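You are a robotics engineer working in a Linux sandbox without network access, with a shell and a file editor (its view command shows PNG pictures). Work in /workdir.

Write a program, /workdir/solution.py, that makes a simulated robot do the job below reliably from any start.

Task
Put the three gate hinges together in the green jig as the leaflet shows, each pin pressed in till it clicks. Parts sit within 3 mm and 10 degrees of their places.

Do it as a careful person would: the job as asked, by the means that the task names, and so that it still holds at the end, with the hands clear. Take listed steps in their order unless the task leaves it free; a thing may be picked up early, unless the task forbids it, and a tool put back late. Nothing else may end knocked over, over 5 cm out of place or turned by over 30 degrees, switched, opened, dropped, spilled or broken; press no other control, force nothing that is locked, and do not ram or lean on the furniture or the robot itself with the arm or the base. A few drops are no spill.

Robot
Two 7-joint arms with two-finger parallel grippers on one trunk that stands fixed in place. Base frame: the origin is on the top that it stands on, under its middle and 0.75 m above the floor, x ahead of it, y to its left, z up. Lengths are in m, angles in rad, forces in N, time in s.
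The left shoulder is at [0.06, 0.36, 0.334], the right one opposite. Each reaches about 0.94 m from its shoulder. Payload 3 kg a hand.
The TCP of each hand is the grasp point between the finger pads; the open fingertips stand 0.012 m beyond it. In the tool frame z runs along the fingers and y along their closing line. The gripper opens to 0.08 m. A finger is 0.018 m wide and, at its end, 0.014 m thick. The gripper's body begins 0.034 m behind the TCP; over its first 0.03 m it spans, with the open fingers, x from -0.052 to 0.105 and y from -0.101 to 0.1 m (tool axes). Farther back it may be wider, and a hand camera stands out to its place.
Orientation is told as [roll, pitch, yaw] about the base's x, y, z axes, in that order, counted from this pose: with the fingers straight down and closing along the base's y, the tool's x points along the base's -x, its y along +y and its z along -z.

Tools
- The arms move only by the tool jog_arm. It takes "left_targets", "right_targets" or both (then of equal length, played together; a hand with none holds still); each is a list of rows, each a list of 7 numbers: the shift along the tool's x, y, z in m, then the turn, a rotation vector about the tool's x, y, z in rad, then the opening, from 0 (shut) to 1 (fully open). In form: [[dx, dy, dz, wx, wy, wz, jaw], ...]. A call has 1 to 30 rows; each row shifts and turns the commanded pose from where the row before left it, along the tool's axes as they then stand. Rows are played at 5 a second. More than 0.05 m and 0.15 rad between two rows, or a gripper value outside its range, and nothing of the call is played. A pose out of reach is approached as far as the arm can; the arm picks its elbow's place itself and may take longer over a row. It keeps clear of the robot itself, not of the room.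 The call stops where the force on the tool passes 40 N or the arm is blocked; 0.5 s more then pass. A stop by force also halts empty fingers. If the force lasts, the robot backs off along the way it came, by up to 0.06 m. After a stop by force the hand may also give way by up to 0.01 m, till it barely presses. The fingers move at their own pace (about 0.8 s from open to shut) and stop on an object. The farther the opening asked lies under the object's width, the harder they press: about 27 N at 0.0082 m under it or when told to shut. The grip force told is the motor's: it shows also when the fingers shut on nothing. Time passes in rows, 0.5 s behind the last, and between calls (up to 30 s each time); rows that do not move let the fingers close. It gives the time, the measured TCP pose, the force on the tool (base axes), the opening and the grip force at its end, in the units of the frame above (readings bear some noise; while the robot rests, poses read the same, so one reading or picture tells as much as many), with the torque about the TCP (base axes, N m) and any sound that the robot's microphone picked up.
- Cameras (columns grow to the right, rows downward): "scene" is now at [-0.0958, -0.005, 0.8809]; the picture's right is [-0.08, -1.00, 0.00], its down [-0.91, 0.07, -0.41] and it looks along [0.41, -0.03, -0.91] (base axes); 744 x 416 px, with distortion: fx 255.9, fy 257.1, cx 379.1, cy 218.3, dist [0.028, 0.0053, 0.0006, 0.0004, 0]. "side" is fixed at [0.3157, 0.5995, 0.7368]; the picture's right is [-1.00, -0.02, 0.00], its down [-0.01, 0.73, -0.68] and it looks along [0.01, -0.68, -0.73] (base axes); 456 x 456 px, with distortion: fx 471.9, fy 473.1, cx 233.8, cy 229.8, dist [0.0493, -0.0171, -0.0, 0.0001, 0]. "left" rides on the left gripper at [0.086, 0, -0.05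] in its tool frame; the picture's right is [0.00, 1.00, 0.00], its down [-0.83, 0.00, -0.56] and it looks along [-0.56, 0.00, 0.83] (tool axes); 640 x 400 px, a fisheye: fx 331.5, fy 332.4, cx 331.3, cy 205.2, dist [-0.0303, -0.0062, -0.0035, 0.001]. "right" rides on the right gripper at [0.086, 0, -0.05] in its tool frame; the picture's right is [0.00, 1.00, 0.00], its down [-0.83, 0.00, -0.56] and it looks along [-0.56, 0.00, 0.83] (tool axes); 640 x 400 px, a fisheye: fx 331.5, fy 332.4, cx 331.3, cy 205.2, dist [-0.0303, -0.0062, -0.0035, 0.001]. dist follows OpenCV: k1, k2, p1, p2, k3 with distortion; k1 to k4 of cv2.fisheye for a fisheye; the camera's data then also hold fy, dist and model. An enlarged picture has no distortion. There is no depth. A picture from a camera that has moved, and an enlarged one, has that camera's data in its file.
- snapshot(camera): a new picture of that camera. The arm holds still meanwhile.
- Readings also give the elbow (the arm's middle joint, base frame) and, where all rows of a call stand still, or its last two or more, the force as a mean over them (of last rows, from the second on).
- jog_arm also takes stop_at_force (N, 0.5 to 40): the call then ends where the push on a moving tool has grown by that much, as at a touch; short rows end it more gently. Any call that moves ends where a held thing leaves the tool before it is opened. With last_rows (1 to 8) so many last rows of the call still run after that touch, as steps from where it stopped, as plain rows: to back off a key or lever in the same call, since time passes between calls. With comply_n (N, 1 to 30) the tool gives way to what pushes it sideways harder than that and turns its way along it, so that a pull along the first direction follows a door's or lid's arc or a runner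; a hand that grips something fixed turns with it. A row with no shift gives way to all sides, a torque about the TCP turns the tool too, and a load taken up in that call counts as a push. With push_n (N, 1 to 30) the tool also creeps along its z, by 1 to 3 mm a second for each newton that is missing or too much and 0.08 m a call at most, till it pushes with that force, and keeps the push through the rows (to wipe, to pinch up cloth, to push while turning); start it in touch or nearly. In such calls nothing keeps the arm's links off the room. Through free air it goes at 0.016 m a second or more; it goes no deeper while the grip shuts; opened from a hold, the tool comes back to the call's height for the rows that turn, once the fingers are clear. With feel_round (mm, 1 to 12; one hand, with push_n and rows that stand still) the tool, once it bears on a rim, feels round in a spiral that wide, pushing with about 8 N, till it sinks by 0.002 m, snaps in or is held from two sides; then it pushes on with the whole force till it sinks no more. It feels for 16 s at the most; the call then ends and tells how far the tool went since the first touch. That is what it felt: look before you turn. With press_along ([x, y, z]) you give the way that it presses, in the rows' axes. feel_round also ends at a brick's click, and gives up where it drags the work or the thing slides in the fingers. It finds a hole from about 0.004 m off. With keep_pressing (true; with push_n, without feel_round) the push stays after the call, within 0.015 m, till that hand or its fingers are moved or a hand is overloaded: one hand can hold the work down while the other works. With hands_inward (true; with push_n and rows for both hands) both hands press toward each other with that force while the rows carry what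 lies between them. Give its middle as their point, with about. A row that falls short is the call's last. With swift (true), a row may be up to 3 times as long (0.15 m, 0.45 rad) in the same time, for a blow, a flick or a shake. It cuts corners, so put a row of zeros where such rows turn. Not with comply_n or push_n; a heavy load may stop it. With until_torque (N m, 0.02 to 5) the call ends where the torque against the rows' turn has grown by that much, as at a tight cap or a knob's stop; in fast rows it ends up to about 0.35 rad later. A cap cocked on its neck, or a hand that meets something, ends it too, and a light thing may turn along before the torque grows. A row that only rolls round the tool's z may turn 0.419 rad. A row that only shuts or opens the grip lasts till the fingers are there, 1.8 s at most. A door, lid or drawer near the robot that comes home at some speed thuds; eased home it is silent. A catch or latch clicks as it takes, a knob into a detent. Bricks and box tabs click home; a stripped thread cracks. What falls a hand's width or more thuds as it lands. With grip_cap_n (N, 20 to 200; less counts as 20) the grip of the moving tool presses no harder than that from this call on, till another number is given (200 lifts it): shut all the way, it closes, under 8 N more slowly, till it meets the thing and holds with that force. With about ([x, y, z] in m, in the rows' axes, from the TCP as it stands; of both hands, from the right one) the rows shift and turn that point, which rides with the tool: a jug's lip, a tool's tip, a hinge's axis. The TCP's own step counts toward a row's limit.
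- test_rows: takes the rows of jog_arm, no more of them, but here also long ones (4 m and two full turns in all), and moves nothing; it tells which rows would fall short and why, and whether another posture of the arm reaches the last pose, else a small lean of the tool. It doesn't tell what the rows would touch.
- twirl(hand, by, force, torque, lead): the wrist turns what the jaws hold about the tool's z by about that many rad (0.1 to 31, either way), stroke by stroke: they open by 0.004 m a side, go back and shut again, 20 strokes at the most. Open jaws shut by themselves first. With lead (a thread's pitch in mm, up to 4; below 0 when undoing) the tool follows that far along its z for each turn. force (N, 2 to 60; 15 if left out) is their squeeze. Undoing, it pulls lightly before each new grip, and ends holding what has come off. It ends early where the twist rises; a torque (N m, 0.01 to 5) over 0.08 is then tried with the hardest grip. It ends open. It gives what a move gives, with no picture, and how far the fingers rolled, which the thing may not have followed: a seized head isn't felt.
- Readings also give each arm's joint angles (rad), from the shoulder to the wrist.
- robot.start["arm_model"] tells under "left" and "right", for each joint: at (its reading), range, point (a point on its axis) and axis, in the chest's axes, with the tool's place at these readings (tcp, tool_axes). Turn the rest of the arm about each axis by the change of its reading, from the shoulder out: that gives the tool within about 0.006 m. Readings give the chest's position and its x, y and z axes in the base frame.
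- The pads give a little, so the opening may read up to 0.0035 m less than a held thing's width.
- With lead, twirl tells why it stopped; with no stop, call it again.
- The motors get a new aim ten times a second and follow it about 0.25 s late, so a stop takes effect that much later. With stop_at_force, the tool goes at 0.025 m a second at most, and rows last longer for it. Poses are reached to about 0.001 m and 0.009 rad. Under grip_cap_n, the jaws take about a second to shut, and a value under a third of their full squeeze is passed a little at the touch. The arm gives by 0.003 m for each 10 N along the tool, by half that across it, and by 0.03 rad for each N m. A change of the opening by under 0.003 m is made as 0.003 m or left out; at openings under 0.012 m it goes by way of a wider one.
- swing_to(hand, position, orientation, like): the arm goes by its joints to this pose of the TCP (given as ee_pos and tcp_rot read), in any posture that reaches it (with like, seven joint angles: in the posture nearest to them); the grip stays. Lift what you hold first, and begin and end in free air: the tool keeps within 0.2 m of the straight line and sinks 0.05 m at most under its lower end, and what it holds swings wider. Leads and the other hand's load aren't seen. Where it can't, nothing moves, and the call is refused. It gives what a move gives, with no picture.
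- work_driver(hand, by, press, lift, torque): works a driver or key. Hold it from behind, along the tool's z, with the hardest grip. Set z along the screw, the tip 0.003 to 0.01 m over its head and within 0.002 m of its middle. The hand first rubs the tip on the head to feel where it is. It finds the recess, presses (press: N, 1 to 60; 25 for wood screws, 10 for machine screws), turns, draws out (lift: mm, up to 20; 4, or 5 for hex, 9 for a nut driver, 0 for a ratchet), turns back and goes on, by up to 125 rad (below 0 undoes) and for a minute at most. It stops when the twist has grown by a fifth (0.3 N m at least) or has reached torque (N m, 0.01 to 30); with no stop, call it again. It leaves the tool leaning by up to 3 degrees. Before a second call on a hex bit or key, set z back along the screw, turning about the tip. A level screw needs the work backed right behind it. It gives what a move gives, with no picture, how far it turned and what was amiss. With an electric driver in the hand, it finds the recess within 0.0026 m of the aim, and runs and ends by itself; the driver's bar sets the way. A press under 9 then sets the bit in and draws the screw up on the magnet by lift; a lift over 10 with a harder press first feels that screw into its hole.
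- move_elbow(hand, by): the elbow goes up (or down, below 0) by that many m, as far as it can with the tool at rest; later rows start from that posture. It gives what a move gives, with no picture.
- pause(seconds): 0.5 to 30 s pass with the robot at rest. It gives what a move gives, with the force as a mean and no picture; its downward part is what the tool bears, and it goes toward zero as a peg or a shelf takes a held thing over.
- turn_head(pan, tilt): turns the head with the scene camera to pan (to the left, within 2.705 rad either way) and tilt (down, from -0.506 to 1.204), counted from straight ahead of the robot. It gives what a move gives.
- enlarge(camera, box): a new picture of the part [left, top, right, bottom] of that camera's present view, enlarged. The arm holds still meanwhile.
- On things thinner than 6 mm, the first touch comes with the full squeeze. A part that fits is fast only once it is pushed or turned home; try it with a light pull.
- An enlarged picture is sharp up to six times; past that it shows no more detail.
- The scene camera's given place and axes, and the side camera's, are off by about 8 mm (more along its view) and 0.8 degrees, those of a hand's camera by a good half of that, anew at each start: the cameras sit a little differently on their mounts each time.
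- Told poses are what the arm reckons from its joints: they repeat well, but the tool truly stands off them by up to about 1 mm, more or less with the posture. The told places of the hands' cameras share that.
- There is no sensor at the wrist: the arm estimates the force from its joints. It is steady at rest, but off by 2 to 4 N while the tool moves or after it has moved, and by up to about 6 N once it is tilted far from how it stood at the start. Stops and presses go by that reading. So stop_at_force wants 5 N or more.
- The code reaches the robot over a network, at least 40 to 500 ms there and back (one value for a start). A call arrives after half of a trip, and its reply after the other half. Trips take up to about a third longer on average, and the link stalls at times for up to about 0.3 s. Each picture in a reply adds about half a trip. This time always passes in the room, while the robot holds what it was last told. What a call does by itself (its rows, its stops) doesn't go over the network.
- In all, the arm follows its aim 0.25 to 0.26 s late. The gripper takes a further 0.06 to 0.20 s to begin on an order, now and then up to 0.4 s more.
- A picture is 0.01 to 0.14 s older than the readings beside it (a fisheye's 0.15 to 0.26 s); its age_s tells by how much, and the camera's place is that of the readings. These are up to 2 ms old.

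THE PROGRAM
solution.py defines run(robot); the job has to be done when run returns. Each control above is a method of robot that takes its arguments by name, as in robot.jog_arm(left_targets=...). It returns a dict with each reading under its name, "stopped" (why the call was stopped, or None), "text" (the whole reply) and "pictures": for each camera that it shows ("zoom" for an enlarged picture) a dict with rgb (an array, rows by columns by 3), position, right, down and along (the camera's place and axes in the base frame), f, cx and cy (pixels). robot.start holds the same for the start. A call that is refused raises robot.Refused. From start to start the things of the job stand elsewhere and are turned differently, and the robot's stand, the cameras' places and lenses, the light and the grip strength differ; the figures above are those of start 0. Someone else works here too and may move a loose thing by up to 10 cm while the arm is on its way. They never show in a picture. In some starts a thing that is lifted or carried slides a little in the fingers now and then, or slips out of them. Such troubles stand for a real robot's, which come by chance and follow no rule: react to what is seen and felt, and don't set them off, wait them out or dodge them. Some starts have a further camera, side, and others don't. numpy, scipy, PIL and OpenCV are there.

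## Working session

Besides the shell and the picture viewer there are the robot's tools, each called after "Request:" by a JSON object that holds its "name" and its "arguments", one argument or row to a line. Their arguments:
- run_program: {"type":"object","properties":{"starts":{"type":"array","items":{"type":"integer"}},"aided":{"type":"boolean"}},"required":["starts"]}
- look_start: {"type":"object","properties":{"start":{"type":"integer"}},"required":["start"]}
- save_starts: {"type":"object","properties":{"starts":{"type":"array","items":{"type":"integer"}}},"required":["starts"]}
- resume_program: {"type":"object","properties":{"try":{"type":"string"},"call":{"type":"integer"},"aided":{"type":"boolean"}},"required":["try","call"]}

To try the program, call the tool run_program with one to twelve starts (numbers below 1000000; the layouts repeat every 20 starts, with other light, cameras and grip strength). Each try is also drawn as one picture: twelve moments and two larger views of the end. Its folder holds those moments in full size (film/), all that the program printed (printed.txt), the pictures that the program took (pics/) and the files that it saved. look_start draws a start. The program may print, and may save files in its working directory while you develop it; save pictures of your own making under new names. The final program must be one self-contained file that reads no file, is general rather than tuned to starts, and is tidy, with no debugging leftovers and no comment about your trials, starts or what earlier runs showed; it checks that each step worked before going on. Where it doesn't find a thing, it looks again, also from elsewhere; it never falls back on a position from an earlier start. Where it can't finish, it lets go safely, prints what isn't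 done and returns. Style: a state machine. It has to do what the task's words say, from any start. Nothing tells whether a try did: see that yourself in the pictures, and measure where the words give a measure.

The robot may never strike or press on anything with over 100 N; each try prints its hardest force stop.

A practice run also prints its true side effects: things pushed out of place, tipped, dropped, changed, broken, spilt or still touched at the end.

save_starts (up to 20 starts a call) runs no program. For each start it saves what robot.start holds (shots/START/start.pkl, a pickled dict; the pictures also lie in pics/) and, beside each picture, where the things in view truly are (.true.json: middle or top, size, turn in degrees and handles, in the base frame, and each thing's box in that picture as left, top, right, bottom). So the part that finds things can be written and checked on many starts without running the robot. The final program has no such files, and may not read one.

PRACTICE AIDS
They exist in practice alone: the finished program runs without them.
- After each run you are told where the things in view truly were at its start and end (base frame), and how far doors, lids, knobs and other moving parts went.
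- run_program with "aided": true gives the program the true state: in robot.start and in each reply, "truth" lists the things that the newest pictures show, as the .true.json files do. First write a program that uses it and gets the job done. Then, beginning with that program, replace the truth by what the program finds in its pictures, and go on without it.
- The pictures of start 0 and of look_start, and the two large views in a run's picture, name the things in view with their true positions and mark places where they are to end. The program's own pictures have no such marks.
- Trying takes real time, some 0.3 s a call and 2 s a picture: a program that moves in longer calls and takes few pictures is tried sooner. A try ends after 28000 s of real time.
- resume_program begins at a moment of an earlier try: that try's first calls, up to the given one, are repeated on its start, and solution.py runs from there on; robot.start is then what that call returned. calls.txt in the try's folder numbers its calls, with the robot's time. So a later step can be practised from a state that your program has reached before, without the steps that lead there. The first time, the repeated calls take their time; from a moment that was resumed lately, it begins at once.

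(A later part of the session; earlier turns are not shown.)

```bash
cd /workdir && cat > rec.sh <<'EOF'
#!/bin/bash
for d in "$@"; do echo "## $d"; grep -E '^!!|^[a-z_]+: |^The |^Not in|^All three|Traceback|Error|^# held|passed its limit|real time' $d/printed.txt | sed -E 's/^!! //; s/ leaf//; s/^  (\[[0-9]+\]).*(at [0-9]+ N).*/\1 \2/; s/ +/ /g; s/0\./\./g; s/, / /g' | cut -c1-${W:-110}; done
EOF
chmod +x rec.sh; ./rec.sh runs/028_start{1,5,2}
```

```text
## runs/028_start1
carry: forced drop of small lower
look 125 [.25 .05] q.50 at[.248 .095 .033] lean0 TRUE [.248 .095 .033] t0
grip 125 r w21 at[ 0 0 34] a0 pick0 roll0
carry: forced drop of medium lower
look 178 [.27 .14] q.57 at[.263 .182 .035] lean0 TRUE [.263 .182 .036] t0
grip 178 r w24 at[ 0 0 41] a0 pick0 roll0
carry: forced drop of medium pin
look 277 [ .28 -.15] q.15 at[ .301 -.185 .045] lean0 TRUE [.305 -.217 .037] t0
changes [[.24 .19] [.24 .26] [.25 .35] [.29 -.2]]
look 305 [.24 .19] q.14 at[.206 .18 .034] lean90 TRUE [.305 -.217 .037] t0
look 318 [.24 .26] q.08 at[.222 .283 .052] lean0 TRUE [.305 -.217 .037] t0
look 335 [.25 .35] q.10 at[.238 .348 .034] lean90 TRUE [.305 -.217 .037] t0
look 347 [ .29 -.2 ] q.53 at[ .305 -.217 .037] lean0 TRUE [.305 -.217 .037] t0
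grip 347 l w14 at[ 0 0 46] a0 pick0 roll0
carry: forced drop of large pin
look 402 [.28 .04] q.18 at[.314 .019 .019] lean90 TRUE [.359 -.099 .008] t90
changes [[.35 -.1] [.24 .19] [.24 .26] [.25 .35]]
look 430 [ .35 -.1 ] q.38 at[ .358 -.1 .008] lean90 TRUE [.359 -.099 .008] t90
grip 430 r w16 at[ 4 0 26] a90 pick0 roll-0 ->lean90 slant0 camv
# held at[ .357 -.1 .057] lean90 TRUE [.358 -.099 .057] t90
# held at[ .501 -.42 .058] lean90 TRUE [.501 -.42 .058] t90
look 460 [ .5 -.42] q.32 at[ .499 -.42 .008] lean90 TRUE [.5 -.42 .008] t90
changes [[.51 -.42] [.24 .19] [.24 .26] [.25 .35]]
look 484 [ .51 -.42] q.27 at[ .499 -.42 .008] lean89 TRUE [.5 -.42 .008] t90
grip 484 r w16 at[6 0 5] a140 pick50 roll0 ->lean180 slant40 camv
# held at[ .499 -.42 .056] lean90 TRUE [.5 -.42 .055] t90
# held at[ .501 -.321 .075] lean179 TRUE [.501 -.32 .075] t180
look 520 [ .5 -.32] q.53 at[ .5 -.318 .025] lean0 TRUE [.5 -.318 .026] t180
grip 520 r w16 at[ 0 0 46] a0 pick0 roll0
carry: forced drop of large washer
look 631 [ .29 -.13] q.10 at[ .291 -.129 .109] lean0 TRUE [.293 -.214 .014] t0
changes [[.29 -.23] [.24 .19] [.24 .26] [.25 .35]]
look 659 [ .29 -.23] q.43 at[ .293 -.214 .014] lean0 TRUE [.293 -.214 .014] t0
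grip 659 l w27 at[ 0 0 12] a0 pick0 roll0
The medium upper does not sit as it should.
grip 755 l w24 at[ 0 0 44] a0 pick1 roll-1
The large upper does not sit as it should.
look 809 [.3 .05] q.57 at[.307 .049 .11 ] lean0 TRUE [.306 .049 .108] t4
grip 809 l w27 at[ 0 0 51] a0 pick0 roll0
The large upper does not sit as it should.
look 845 [.3 .05] q.52 at[.306 .05 .108] lean4 TRUE [.306 .05 .108] t4
The large upper does not sit as it should.
look 865 [.3 .05] q.53 at[.306 .05 .108] lean4 TRUE [.306 .05 .108] t4
All three hinges are together.
real time 1854 s
## runs/028_start5
carry: forced drop of medium lower
look 149 [ .3 -.01] q.13 at[ .294 -.042 .035] lean180 TRUE [.3 .111 .018] t65
changes [[.28 .13] [.08 -.04] [.27 .33] [.23 .38]]
look 178 [.28 .13] q.43 at[.3 .111 .018] lean65 TRUE [.3 .111 .018] t65
grip 178 l w24 at[-3 6 28] a30 pick37 roll18 ->lean0 slant30 camv
grasp: the fingers do not get round the medium lower
grip 187 l w24 at[-4 9 29] a45 pick23 roll-13 ->lean0 slant45 cam^
# held at[.3 .111 .067] lean67 TRUE [.3 .111 .067] t67
# held at[ .38 -.143 .072] lean2 TRUE [.381 -.143 .073] t2
look 227 [ .38 -.14] q.39 at[ .381 -.14 .024] lean0 TRUE [.381 -.14 .025] t0
grip 227 l w24 at[ 0 0 41] a0 pick0 roll0
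carry: forced drop of medium pin
look 329 [ .28 -.06] q.20 at[ .294 -.025 .027] lean90 TRUE [.301 -.153 .026] t0
changes [[.24 .18] [.3 -.18] [.24 .25] [.24 .33]]
look 357 [.24 .18] q.13 at[.217 .171 .034] lean90 TRUE [.301 -.153 .026] t0
look 369 [ .3 -.18] q.33 at[ .3 -.152 .025] lean0 TRUE [.301 -.153 .026] t0
grip 369 l w14 at[ 0 0 46] a0 pick0 roll0
grasp: the part slipped out of the fingers
look 395 [ .3 -.15] q.51 at[ .301 -.155 .025] lean0 TRUE [.301 -.154 .026] t0
grip 395 r w14 at[ 0 0 46] a10 pick10 roll0
carry: forced drop of small upper
look 544 [.32 .17] q.15 at[.318 .169 .121] lean0 TRUE [.375 .315 .039] t0
changes [[.25 .18] [.24 .25] [.26 -.19] [.24 .33]]
look 572 [.25 .18] q.12 at[.236 .17 .055] lean0 TRUE [.375 .315 .039] t0
look 584 [.24 .25] q.10 at[.234 .268 .062] lean0 TRUE [.375 .315 .039] t0
look 596 [ .26 -.19] q.09 at[ .286 -.231 .039] lean180 TRUE [.375 .315 .039] t0
look 609 [.24 .33] q.10 at[.232 .33 .039] lean0 TRUE [.375 .315 .039] t0
look 638 [.4 .33] q.42 at[.375 .315 .039] lean0 TRUE [.375 .315 .039] t0
grip 638 l w21 at[ 0 0 37] a0 pick0 roll0
carry: forced drop of medium upper
look 695 [.21 .02] q.20 at[.216 .024 .169] lean0 TRUE [.315 .101 .018] t106
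changes [[.33 .12] [.25 .18] [.29 .11] [.38 .33]]
look 723 [.33 .12] q.34 at[.315 .101 .018] lean106 TRUE [.315 .101 .018] t106
grip 723 r w24 at[-4 -8 2] a90 pick31 roll-25 ->lean90 slant16 camv
# held at[.317 .102 .067] lean103 TRUE [.316 .101 .066] t103
# held at[ .46 -.28 .057] lean89 TRUE [.46 -.28 .057] t90
look 762 [ .46 -.28] q.31 at[ .461 -.278 .008] lean90 TRUE [.46 -.279 .008] t90
changes [[.25 .18] [.49 -.26] [.38 .33] [.24 .25]]
look 790 [.25 .18] q.11 at[.217 .195 .053] lean180 TRUE [.46 -.279 .008] t90
grip 790 r w24 at[-4 -9 40] a65 pick29 roll16 ->lean0 slant65 cam^
# held at[ .46 -.279 .057] lean90 TRUE [.459 -.279 .056] t90
# held at[ .48 -.42 .083] lean0 TRUE [.481 -.419 .083] t0
look 821 [ .48 -.42] q.42 at[ .48 -.419 .032] lean0 TRUE [.48 -.42 .032] t0
grip 821 r w24 at[ 0 0 44] a0 pick0 roll0
grasp: the part slipped out of the fingers
look 842 [ .48 -.42] q.28 at[ .492 -.483 .008] lean90 TRUE [.492 -.484 .008] t90
changes [[.49 -.45] [.25 .18] [.38 .33] [.24 .25]]
look 866 [ .49 -.45] q.34 at[ .491 -.483 .008] lean90 TRUE [.492 -.484 .008] t90
grip 866 r w49 at[21 -5 24] a90 pick11 roll0 ->lean90 slant11 cam^
# held at[ .491 -.484 .058] lean90 TRUE [.491 -.484 .058] t90
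# held at[ .5 -.34 .058] lean90 TRUE [.499 -.34 .058] t90
look 901 [ .5 -.34] q.34 at[ .5 -.338 .008] lean90 TRUE [.499 -.339 .008] t90
changes [[.53 -.35] [.24 .18] [.38 .33] [.24 .25]]
look 930 [ .53 -.35] q.38 at[ .5 -.338 .008] lean90 TRUE [.499 -.339 .008] t90
grip 930 r w24 at[-4 -9 40] a65 pick29 roll16 ->lean0 slant65 cam^
# held at[ .5 -.34 .057] lean90 TRUE [.499 -.34 .056] t90
# held at[ .48 -.42 .082] lean0 TRUE [.48 -.419 .083] t0
look 961 [ .48 -.42] q.40 at[ .481 -.419 .032] lean0 TRUE [.481 -.421 .032] t0
grip 961 r w24 at[ 0 0 44] a0 pick0 roll0
All three hinges are together.
real time 2421 s
## runs/028_start2
carry: forced drop of medium lower
look 151 [.25 .2 ] q.23 at[.252 .196 .121] lean180 TRUE [.173 .27 .013] t90
changes [[.17 .23] [.17 .31] [.22 .18] [.24 .33]]
look 180 [.17 .23] q.43 at[.172 .27 .013] lean92 TRUE [.173 .27 .013] t90
approach: no grip on the medium lower is in reach
look 196 [.17 .27] q.40 at[.173 .27 .012] lean89 TRUE [.173 .27 .013] t90
approach: no grip on the medium lower is in reach
look 212 [.17 .27] q.34 at[.172 .269 .012] lean89 TRUE [.173 .27 .013] t90
changes [[.17 .23] [.18 .3] [.08 -.05] [.22 .18]]
look 240 [.17 .23] q.38 at[.172 .27 .011] lean90 TRUE [.173 .27 .013] t90
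approach: no grip on the medium lower is in reach
carry: forced drop of large lower
look 276 [ .39 -. ] q.20 at[.388 .002 .097] lean180 TRUE [.404 .071 .009] t90
changes [[.38 .09] [.18 .3] [.17 .23] [.23 .24]]
look 305 [.38 .09] q.43 at[.404 .071 .009] lean91 TRUE [.404 .071 .009] t90
grip 305 l w56 at[58 -8 28] a90 pick1 roll-1 ->lean90 slant1 camv
# held at[.403 .072 .058] lean91 TRUE [.403 .071 .059] t90
# held at[.5 .34 .059] lean90 TRUE [.5 .34 .06] t89
look 342 [.5 .34] q.42 at[.5 .339 .009] lean90 TRUE [.501 .34 .009] t90
grip 342 l w56 at[23 -2 28] a90 pick0 roll-0 ->lean90 slant1 cam^
# held at[.501 .339 .058] lean90 TRUE [.501 .339 .058] t90
# held at[.5 .34 .059] lean90 TRUE [.5 .34 .059] t90
look 378 [.5 .34] q.39 at[.5 .34 .009] lean90 TRUE [.501 .34 .009] t90
grip 378 l w56 at[23 -2 28] a90 pick1 roll-0 ->lean90 slant1 cam^
# held at[.501 .34 .059] lean90 TRUE [.501 .34 .059] t90
# held at[.5 .34 .059] lean90 TRUE [.5 .34 .059] t90
look 412 [.5 .34] q.44 at[.5 .34 .009] lean90 TRUE [.5 .34 .009] t90
grip 412 l w56 at[23 -2 28] a90 pick0 roll-0 ->lean90 slant1 cam^
# held at[.5 .34 .058] lean90 TRUE [.5 .34 .058] t90
# held at[.5 .34 .059] lean90 TRUE [.5 .34 .059] t90
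look 448 [.5 .34] q.38 at[.5 .34 .009] lean90 TRUE [.5 .34 .009] t90
grip 448 l w56 at[23 -2 28] a90 pick1 roll0 ->lean90 slant1 cam^
# held at[.5 .34 .058] lean90 TRUE [.5 .34 .059] t90
# held at[.5 .34 .06] lean90 TRUE [.499 .34 .06] t90
look 484 [.5 .34] q.47 at[.501 .34 .009] lean90 TRUE [.501 .34 .009] t90
grip 484 l w56 at[23 -2 28] a90 pick0 roll-0 ->lean90 slant1 cam^
# held at[.501 .341 .058] lean90 TRUE [.501 .341 .058] t90
# held at[.5 .34 .059] lean90 TRUE [.5 .34 .059] t90
look 519 [.5 .34] q.39 at[.5 .34 .009] lean90 TRUE [.501 .34 .009] t90
grip 519 l w56 at[23 -2 28] a90 pick1 roll-0 ->lean90 slant1 cam^
[526] at 40 N
# held at[.501 .34 .059] lean90 TRUE [.501 .34 .009] t90
grasp: the large lower is not in the hand
look 546 [.5 .34] q.44 at[.501 .34 .009] lean90 TRUE [.501 .34 .009] t90
grip 546 l w56 at[58 -8 28] a90 pick1 roll-0 ->lean90 slant1 camv
# held at[.501 .341 .058] lean90 TRUE [.501 .34 .058] t90
# held at[.5 .34 .059] lean90 TRUE [.5 .34 .06] t89
look 582 [.5 .34] q.47 at[.5 .34 .009] lean90 TRUE [.5 .34 .009] t90
grip 582 l w56 at[58 -8 28] a90 pick0 roll0 ->lean90 slant1 camv
# held at[.5 .34 .058] lean90 TRUE [.5 .34 .058] t90
# held at[.5 .34 .059] lean90 TRUE [.5 .34 .06] t90
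look 618 [.5 .34] q.42 at[.5 .339 .009] lean90 TRUE [.5 .339 .009] t90
carry: forced drop of small pin
look 652 [ .2 -.03] q.14 at[ .197 -.066 .025] lean0 TRUE [.208 -.091 .006] t90
changes [[.18 .3] [.17 .23] [.22 -.1] [.49 .28]]
look 682 [.18 .3 ] q.21 at[.171 .291 .017] lean90 TRUE [.208 -.091 .006] t90
look 694 [.17 .23] q.24 at[.19 .259 .006] lean90 TRUE [.208 -.091 .006] t90
look 706 [ .22 -.1 ] q.24 at[ .209 -.091 .006] lean90 TRUE [.208 -.091 .006] t90
look 721 [.49 .28] q.15 at[.502 .301 .006] lean90 TRUE [.208 -.091 .006] t90
look 734 [.23 .18] q.13 at[.188 .218 .067] lean0 TRUE [.208 -.091 .006] t90
look 749 [.25 .33] q.16 at[.221 .332 .067] lean0 TRUE [.208 -.091 .006] t90
look 763 [.23 .24] q.23 at[.191 .259 .017] lean90 TRUE [.208 -.091 .006] t90
look 775 [.3 .2] q.14 at[.303 .165 .017] lean90 TRUE [.208 -.091 .006] t90
grip 775 r w52 at[11 0 26] a90 pick40 roll0 ->lean90 slant40 cam^
grasp: the fingers do not get round the small pin
approach: no grip on the small pin is in reach
look 804 [.19 .26] q.24 at[.191 .258 .017] lean90 TRUE [.208 -.091 .006] t90
changes [[.17 .23] [.18 .3] [.22 -.1] [.23 .24]]
look 832 [.17 .23] q.20 at[.189 .258 .006] lean90 TRUE [.208 -.091 .006] t90
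look 846 [.18 .3 ] q.22 at[.171 .291 .018] lean90 TRUE [.208 -.091 .006] t90
look 858 [ .22 -.1 ] q.26 at[ .21 -.091 .006] lean90 TRUE [.208 -.091 .006] t90
grip 858 r w52 at[ 7 0 26] a90 pick10 roll0 ->lean90 slant10 cam^
[864] at 64 N
grasp: the fingers do not get round the small pin
grip 867 r w52 at[ 6 0 26] a90 pick0 roll-0 ->lean90 slant0 cam^
grasp: the fingers do not get round the small pin
grip 877 l w12 at[ 8 0 26] a105 pick15 roll0 ->lean90 slant15 camv
# held at[ .205 -.094 .054] lean90 TRUE [.205 -.094 .054] t90
# held at[ .46 -.34 .056] lean90 TRUE [.46 -.34 .056] t90
look 920 [ .46 -.34] q.23 at[ .461 -.341 .006] lean90 TRUE [.462 -.339 .006] t90
changes [[.18 .3] [.18 .23] [.46 -.35] [.5 .28]]
look 950 [.18 .3 ] q.23 at[.171 .289 .017] lean90 TRUE [.462 -.339 .006] t90
look 962 [.18 .23] q.24 at[.19 .259 .006] lean90 TRUE [.462 -.339 .006] t90
look 976 [ .46 -.35] q.24 at[ .462 -.34 .006] lean90 TRUE [.462 -.339 .006] t90
look 991 [.5 .28] q.14 at[.5 .303 .017] lean90 TRUE [.462 -.339 .006] t90
look 1003 [.23 .24] q.23 at[.192 .26 .017] lean90 TRUE [.462 -.339 .006] t90
look 1015 [.23 .19] q.14 at[.188 .222 .036] lean0 TRUE [.462 -.339 .006] t90
look 1029 [.24 .33] q.14 at[.232 .33 .052] lean0 TRUE [.462 -.339 .006] t90
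look 1041 [.3 .2] q.19 at[.333 .222 .06 ] lean0 TRUE [.462 -.339 .006] t90
grip 1041 r w12 at[ 8 0 52] a45 pick45 roll-0 ->lean0 slant45 camv
# held at[ .46 -.341 .055] lean90 TRUE [.461 -.34 .056] t90
# held at[ .34 -.42 .076] lean0 TRUE [.341 -.42 .076] t0
look 1072 [ .34 -.42] q.48 at[ .342 -.421 .025] lean0 TRUE [.342 -.42 .026] t0
grip 1072 l w12 at[ 0 0 46] a20 pick20 roll0
carry: forced drop of small washer
look 1131 [ .24 -.05] q.18 at[ .274 -.073 .029] lean0 TRUE [.239 -.096 .003] t180
changes [[.18 .3] [.17 .23] [.25 -.1] [.49 .28]]
look 1161 [.18 .3 ] q.15 at[.201 .264 .021] lean78 TRUE [.239 -.096 .003] t180
look 1173 [.17 .23] q.14 at[.2 .248 .037] lean0 TRUE [.239 -.096 .003] t180
look 1185 [ .25 -.1 ] q.33 at[ .24 -.097 .002] lean0 TRUE [.239 -.096 .003] t180
grip 1185 l w21 at[ 0 0 12] a0 pick0 roll0
carry: forced drop of small upper
look 1242 [.21 .06] q.14 at[.212 .057 .105] lean180 TRUE [.242 .116 .028] t0
changes [[.18 .3] [.17 .23] [.38 .31] [.27 .12]]
look 1272 [.18 .3 ] q.21 at[.184 .265 .018] lean90 TRUE [.242 .116 .028] t0
look 1284 [.17 .23] q.19 at[.184 .265 .007] lean90 TRUE [.242 .116 .028] t0
look 1299 [.38 .31] q.15 at[.346 .308 .062] lean0 TRUE [.242 .116 .028] t0
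look 1311 [.27 .12] q.35 at[.243 .115 .028] lean0 TRUE [.242 .116 .028] t0
grip 1311 r w21 at[ 0 0 37] a0 pick0 roll0
Not in place: medium lower large lower leaf medium pin large pin medium washer large washer medium upper leaf 
real time 3045 s
```

```bash
cd /workdir && W=90 ./rec.sh runs/028_start12 | grep -v -E '^# held|^changes| q\.(0|1[0-7])' | awk 'NR<=62' | sed -E 's/^look [0-9]+ \[[^]]*\]//'
```

```text
## runs/028_start12
carry: forced drop of small lower
 q.50 at[.286 .121 .021] lean0 TRUE [.286 .12 .021] t0
grip 156 l w21 at[ 0 0 34] a10 pick10 roll0
carry: forced drop of medium lower
 q.34 at[.326 .103 .013] lean91 TRUE [.326 .103 .013] t88
grip 241 l w49 at[ 22 -10 25] a90 pick1 roll1 ->lean90 slant9 camv
 q.39 at[ .38 -.14 .008] lean90 TRUE [.379 -.141 .008] t90
grip 275 r w24 at[-4 -9 49] a65 pick29 roll16 ->lean0 slant65 cam^
approach: the medium lower lies the other way round
grip 286 l w49 at[21 4 25] a90 pick1 roll-0 ->lean90 slant1 cam^
 q.37 at[.5 .34 .007] lean91 TRUE [.501 .34 .008] t90
grip 327 l w49 at[21 -4 25] a90 pick1 roll-1 ->lean90 slant1 camv
 q.42 at[ .379 -.139 .008] lean90 TRUE [.378 -.14 .008] t90
grip 362 l w49 at[21 3 25] a90 pick1 roll-0 ->lean90 slant1 cam^
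 q.36 at[.499 .34 .007] lean91 TRUE [.499 .339 .008] t90
grip 399 l w49 at[21 -4 24] a90 pick2 roll-1 ->lean90 slant1 camv
 q.43 at[ .38 -.14 .008] lean90 TRUE [.379 -.14 .008] t90
grip 434 l w49 at[21 3 24] a90 pick1 roll-0 ->lean90 slant1 cam^
 q.38 at[.499 .34 .008] lean90 TRUE [.5 .34 .008] t90
grip 471 l w49 at[21 -3 24] a90 pick1 roll-0 ->lean90 slant1 camv
 q.46 at[ .379 -.14 .008] lean90 TRUE [.379 -.141 .008] t90
grip 506 l w49 at[21 4 24] a90 pick1 roll-0 ->lean90 slant1 cam^
 q.37 at[.499 .34 .008] lean90 TRUE [.5 .339 .008] t90
grip 543 l w24 at[-4 9 47] a40 pick52 roll16 ->lean0 slant40 camv
carry: forced drop of large pin
 q.39 at[ .366 -.065 .017] lean67 TRUE [.365 -.066 .017] t68
grip 646 l w16 at[ 3 -1 27] a55 pick18 roll14 ->lean0 slant55 cam^
 q.23 at[.514 .365 .008] lean90 TRUE [.515 .365 .008] t90
 q.21 at[.519 .325 .025] lean0 TRUE [.515 .365 .008] t90
grip 816 r w16 at[ 6 0 43] a65 pick25 roll-0 ->lean0 slant65 cam^
approach: the large pin is not where it was
 q.18 at[.514 .366 .008] lean90 TRUE [.515 .365 .008] t90
 q.21 at[.518 .326 .025] lean0 TRUE [.515 .365 .008] t90
grip 965 l w16 at[ 0 0 46] a0 pick0 roll0
[972] at 40 N
grasp: the fingers do not get round the large pin
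grip 975 r w16 at[ 0 0 46] a10 pick10 roll0
grasp: the fingers do not get round the large pin
grip 988 r w16 at[ 0 0 46] a10 pick10 roll0
carry: the large pin does not go in
set_down: no posture reaches the place
 q.21 at[.374 .012 .091] lean0 TRUE [.515 .365 .008] t90
 q.25 at[.305 .037 .019] lean90 TRUE [.515 .365 .008] t90
 q.20 at[.304 .034 .028] lean90 TRUE [.515 .365 .008] t90
grip 1114 l w16 at[4 0 5] a90 pick0 roll-0 ->lean90 slant0 camv
grasp: the fingers do not get round the large pin
grip 1123 l w16 at[ 6 0 26] a105 pick15 roll-0 ->lean90 slant15 cam^
[1129] at 40 N
grasp: the fingers do not get round the large pin
grip 1132 r w16 at[ 6 0 26] a105 pick15 roll-0 ->lean90 slant15 cam^
grasp: the fingers do not get round the large pin
grip 1144 r w16 at[ 7 0 43] a115 pick25 roll0 ->lean90 slant25 cam^
grasp: the fingers do not get round the large pin
grip 1153 l w16 at[ 7 0 47] a115 pick25 roll0 ->lean90 slant25 cam^
grasp: the fingers do not get round the large pin
grip 1165 r w16 at[8 0 5] a90 pick0 roll-0 ->lean90 slant0 camv
[1175] at 40 N
grasp: the fingers do not get round the large pin
grip 1177 r w16 at[ 7 0 50] a115 pick25 roll-0 ->lean90 slant25 cam^
grasp: the fingers do not get round the large pin
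grip 1186 r w16 at[12 0 50] a130 pick40 roll-0 ->lean90 slant40 cam^
```

```bash
cd /workdir && grep -E '^  \[(52[4-7]|86[34])\]' runs/028_start2/printed.txt | cut -c1-330; grep -E '^# note (medium|large) (upper|pin|washer)|snap' runs/028_start1/printed.txt | sed -E 's/.*(\[[0-9]+\] ).*heard/\1/' | cut -c1-110
```

```text
  [525] 836s jog_arm l {'stop_at_force': 8} p[0.4975, 0.3382, 0.0124] r[0.0, 0.01, -2.618] F[-3.0, 0.2, 6.6] w0.0636 
  [526] 837s jog_arm l  p[0.4976, 0.3383, 0.0125] r[-0.003, 0.009, -2.618] F[-1.6, 0.6, 0.1] w0.0596 stopped in row 1 (left hand): the force on the tool passed its limit at 40 N (the readings are from after the stop)
  [527] 839s jog_arm l  p[0.4977, 0.3382, 0.0626] r[-0.002, 0.011, -2.616] F[-1.2, -0.1, -1.7] w0.0 
  [864] 1452s jog_arm r {'stop_at_force': 8} p[0.2073, -0.0909, 0.0257] r[-0.001, 0.175, 0.791] F[0.6, -1.0, 0.9] w0.0596 stopped in row 8 (right hand): the force on the tool passed its limit at 64 N (the readings are from after the stop)
[242] : snap
# note medium pin [34.1 -183.5 -28.2 | -0.0 -0.0 -171.2] False [0.75 0.28 0.26 0.25]
[368] : snap
# note medium pin [-0.1 -0.1 0.2 | 0.2 -0.1 -0.0] True [0.76 0.47 0.18 0.16]
# note large pin [108.8 -151.3 -38.0 | 126.4 -5.8 -126.5] False [0.79 0.32 0.28 0.27]
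# note large pin [210.9 -448.5 -38.0 | 48.9 79.2 -44.2] False [0.84 0.84 0.46 0.18]
# note large pin [224.1 -369.2 -46.6 | 0.0 -0.0 -39.8] False [0.68 0.64 0.36 0.32]
# note large pin [-0.3 0.5 -0.2 | -0.5 -0.0 0.0] True [0.79 0.46 0.18 0.23]
# note medium washer [-0.5 -0.0 -0.2 | 0.1 -0.1 -0.0] True [0.65 0.27 0.16 0.13 0.11 0.14 0.15 0.12]
# note large washer [17.3 -265.4 -56.9 | 0.0 0.0 133.1] False [0.79 0.71 0.3  0.19 0.13]
# note large washer [-0.7 0.7 -0.2 | -0.2 -0.1 -0.0] True [0.79 0.3  0.19 0.19 0.2  0.17 0.3  0.29]
# note medium upper leaf [0.1 0.1 -0.1 | 0.2 0.1 -0.0] True [0.7  0.49 0.28 0.22]
# note large upper leaf [0.5 0.5 -1.5 | -0.1 0.7 -0.0] True [0.43 0.27 0.24 0.26]
# note medium upper leaf [-0.7 0.1 3.3 | 0.3 0.9 0.1] False [0.64 0.71 0.54 0.55]
# note large upper leaf [1.1 0.7 0.5 | 0.4 1.9 -0.7] True [0.47 0.43 0.39 0.33]
# note medium upper leaf [0.8 -0.4 -0.4 | -0.2 1.2 -0.2] True [0.58 0.41 0.18 0.15]
# note medium upper leaf [0.9 -0.4 0.5 | -0.2 1.4 -0.6] True [0.67 0.63 0.49 0.49]
# note large upper leaf [3.2 0.2 -0.1 | 0.0 -0.0 -0.6] False [0.36 0.4  0.37 0.32]
# note large upper leaf [0.1 0.9 0.2 | 0.8 3.4 0.1] True [0.36 0.27 0.24 0.25]
# note medium upper leaf [1.1 -0.1 0.5 | 0.1 1.6 -0.5] True [0.64 0.59 0.47 0.46]
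# note large upper leaf [0.1 0.9 0.3 | 0.7 3.7 0.1] True [0.41 0.42 0.36 0.29]
```

```bash
cd /workdir && cat > ov.py <<'EOF'
import sys,glob,cv2,numpy as np
ims=[]
for a in sys.argv[1:]:
    r,ns=a.split(':')
    fs=sorted(glob.glob(f'runs/{r}/o*.jpg'))
    for n in ns.split(','):
        f=next(f for f in fs if int(f.split('/o')[1][:4])>=int(n)); im=cv2.resize(cv2.imread(f),(380,380),interpolation=cv2.INTER_AREA)
        cv2.putText(im,f.split('/')[-1][:-4],(4,16),0,.55,(0,0,255),1); ims.append(im)
while len(ims)%4: ims.append(0*ims[0])
cv2.imwrite('pics/z.png',np.vstack([np.hstack(ims[i:i+4]) for i in range(0,len(ims),4)]))
EOF
python3 ov.py 028_start1:484,430 028_start12:275,646,965,988,1114,543; grep -E '^# held' runs/028_start12/printed.txt | sed -n '17,22p' | cut -c1-100; grep -A3 -E '^  \[6(59|6[0-4])\]' runs/028_start12/printed.txt | grep -E 'jog|miss' | cut -c1-140 | tail -6
```

```text
# held at[0.499 0.34  0.055] lean90 TRUE [0.499, 0.339, 0.057] t90
# held at[0.5   0.34  0.074] lean0 TRUE [0.5, 0.337, 0.074] t1
# held at[ 0.365 -0.065  0.064] lean65 TRUE [0.365, -0.066, 0.065] t68
# held at[0.5   0.34  0.075] lean1 TRUE [0.501, 0.341, 0.076] t5
  [664] 1147s jog_arm l {'stop_at_force': 12} p[0.5008, 0.3433, 0.0775] r[-0.028, 0.911, 1.279] F[-1.1, 0.6, -0.3] w0.0151 
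  [665] 1148s jog_arm l {'stop_at_force': 8} p[0.501, 0.3432, 0.0763] r[-0.028, 0.913, 1.279] F[-1.0, 0.7, 1.1] w0.0151 stopped in row 2 (le
# miss [0.2 -0.1 49.1 | -0.1 0.0 0.0] False
```

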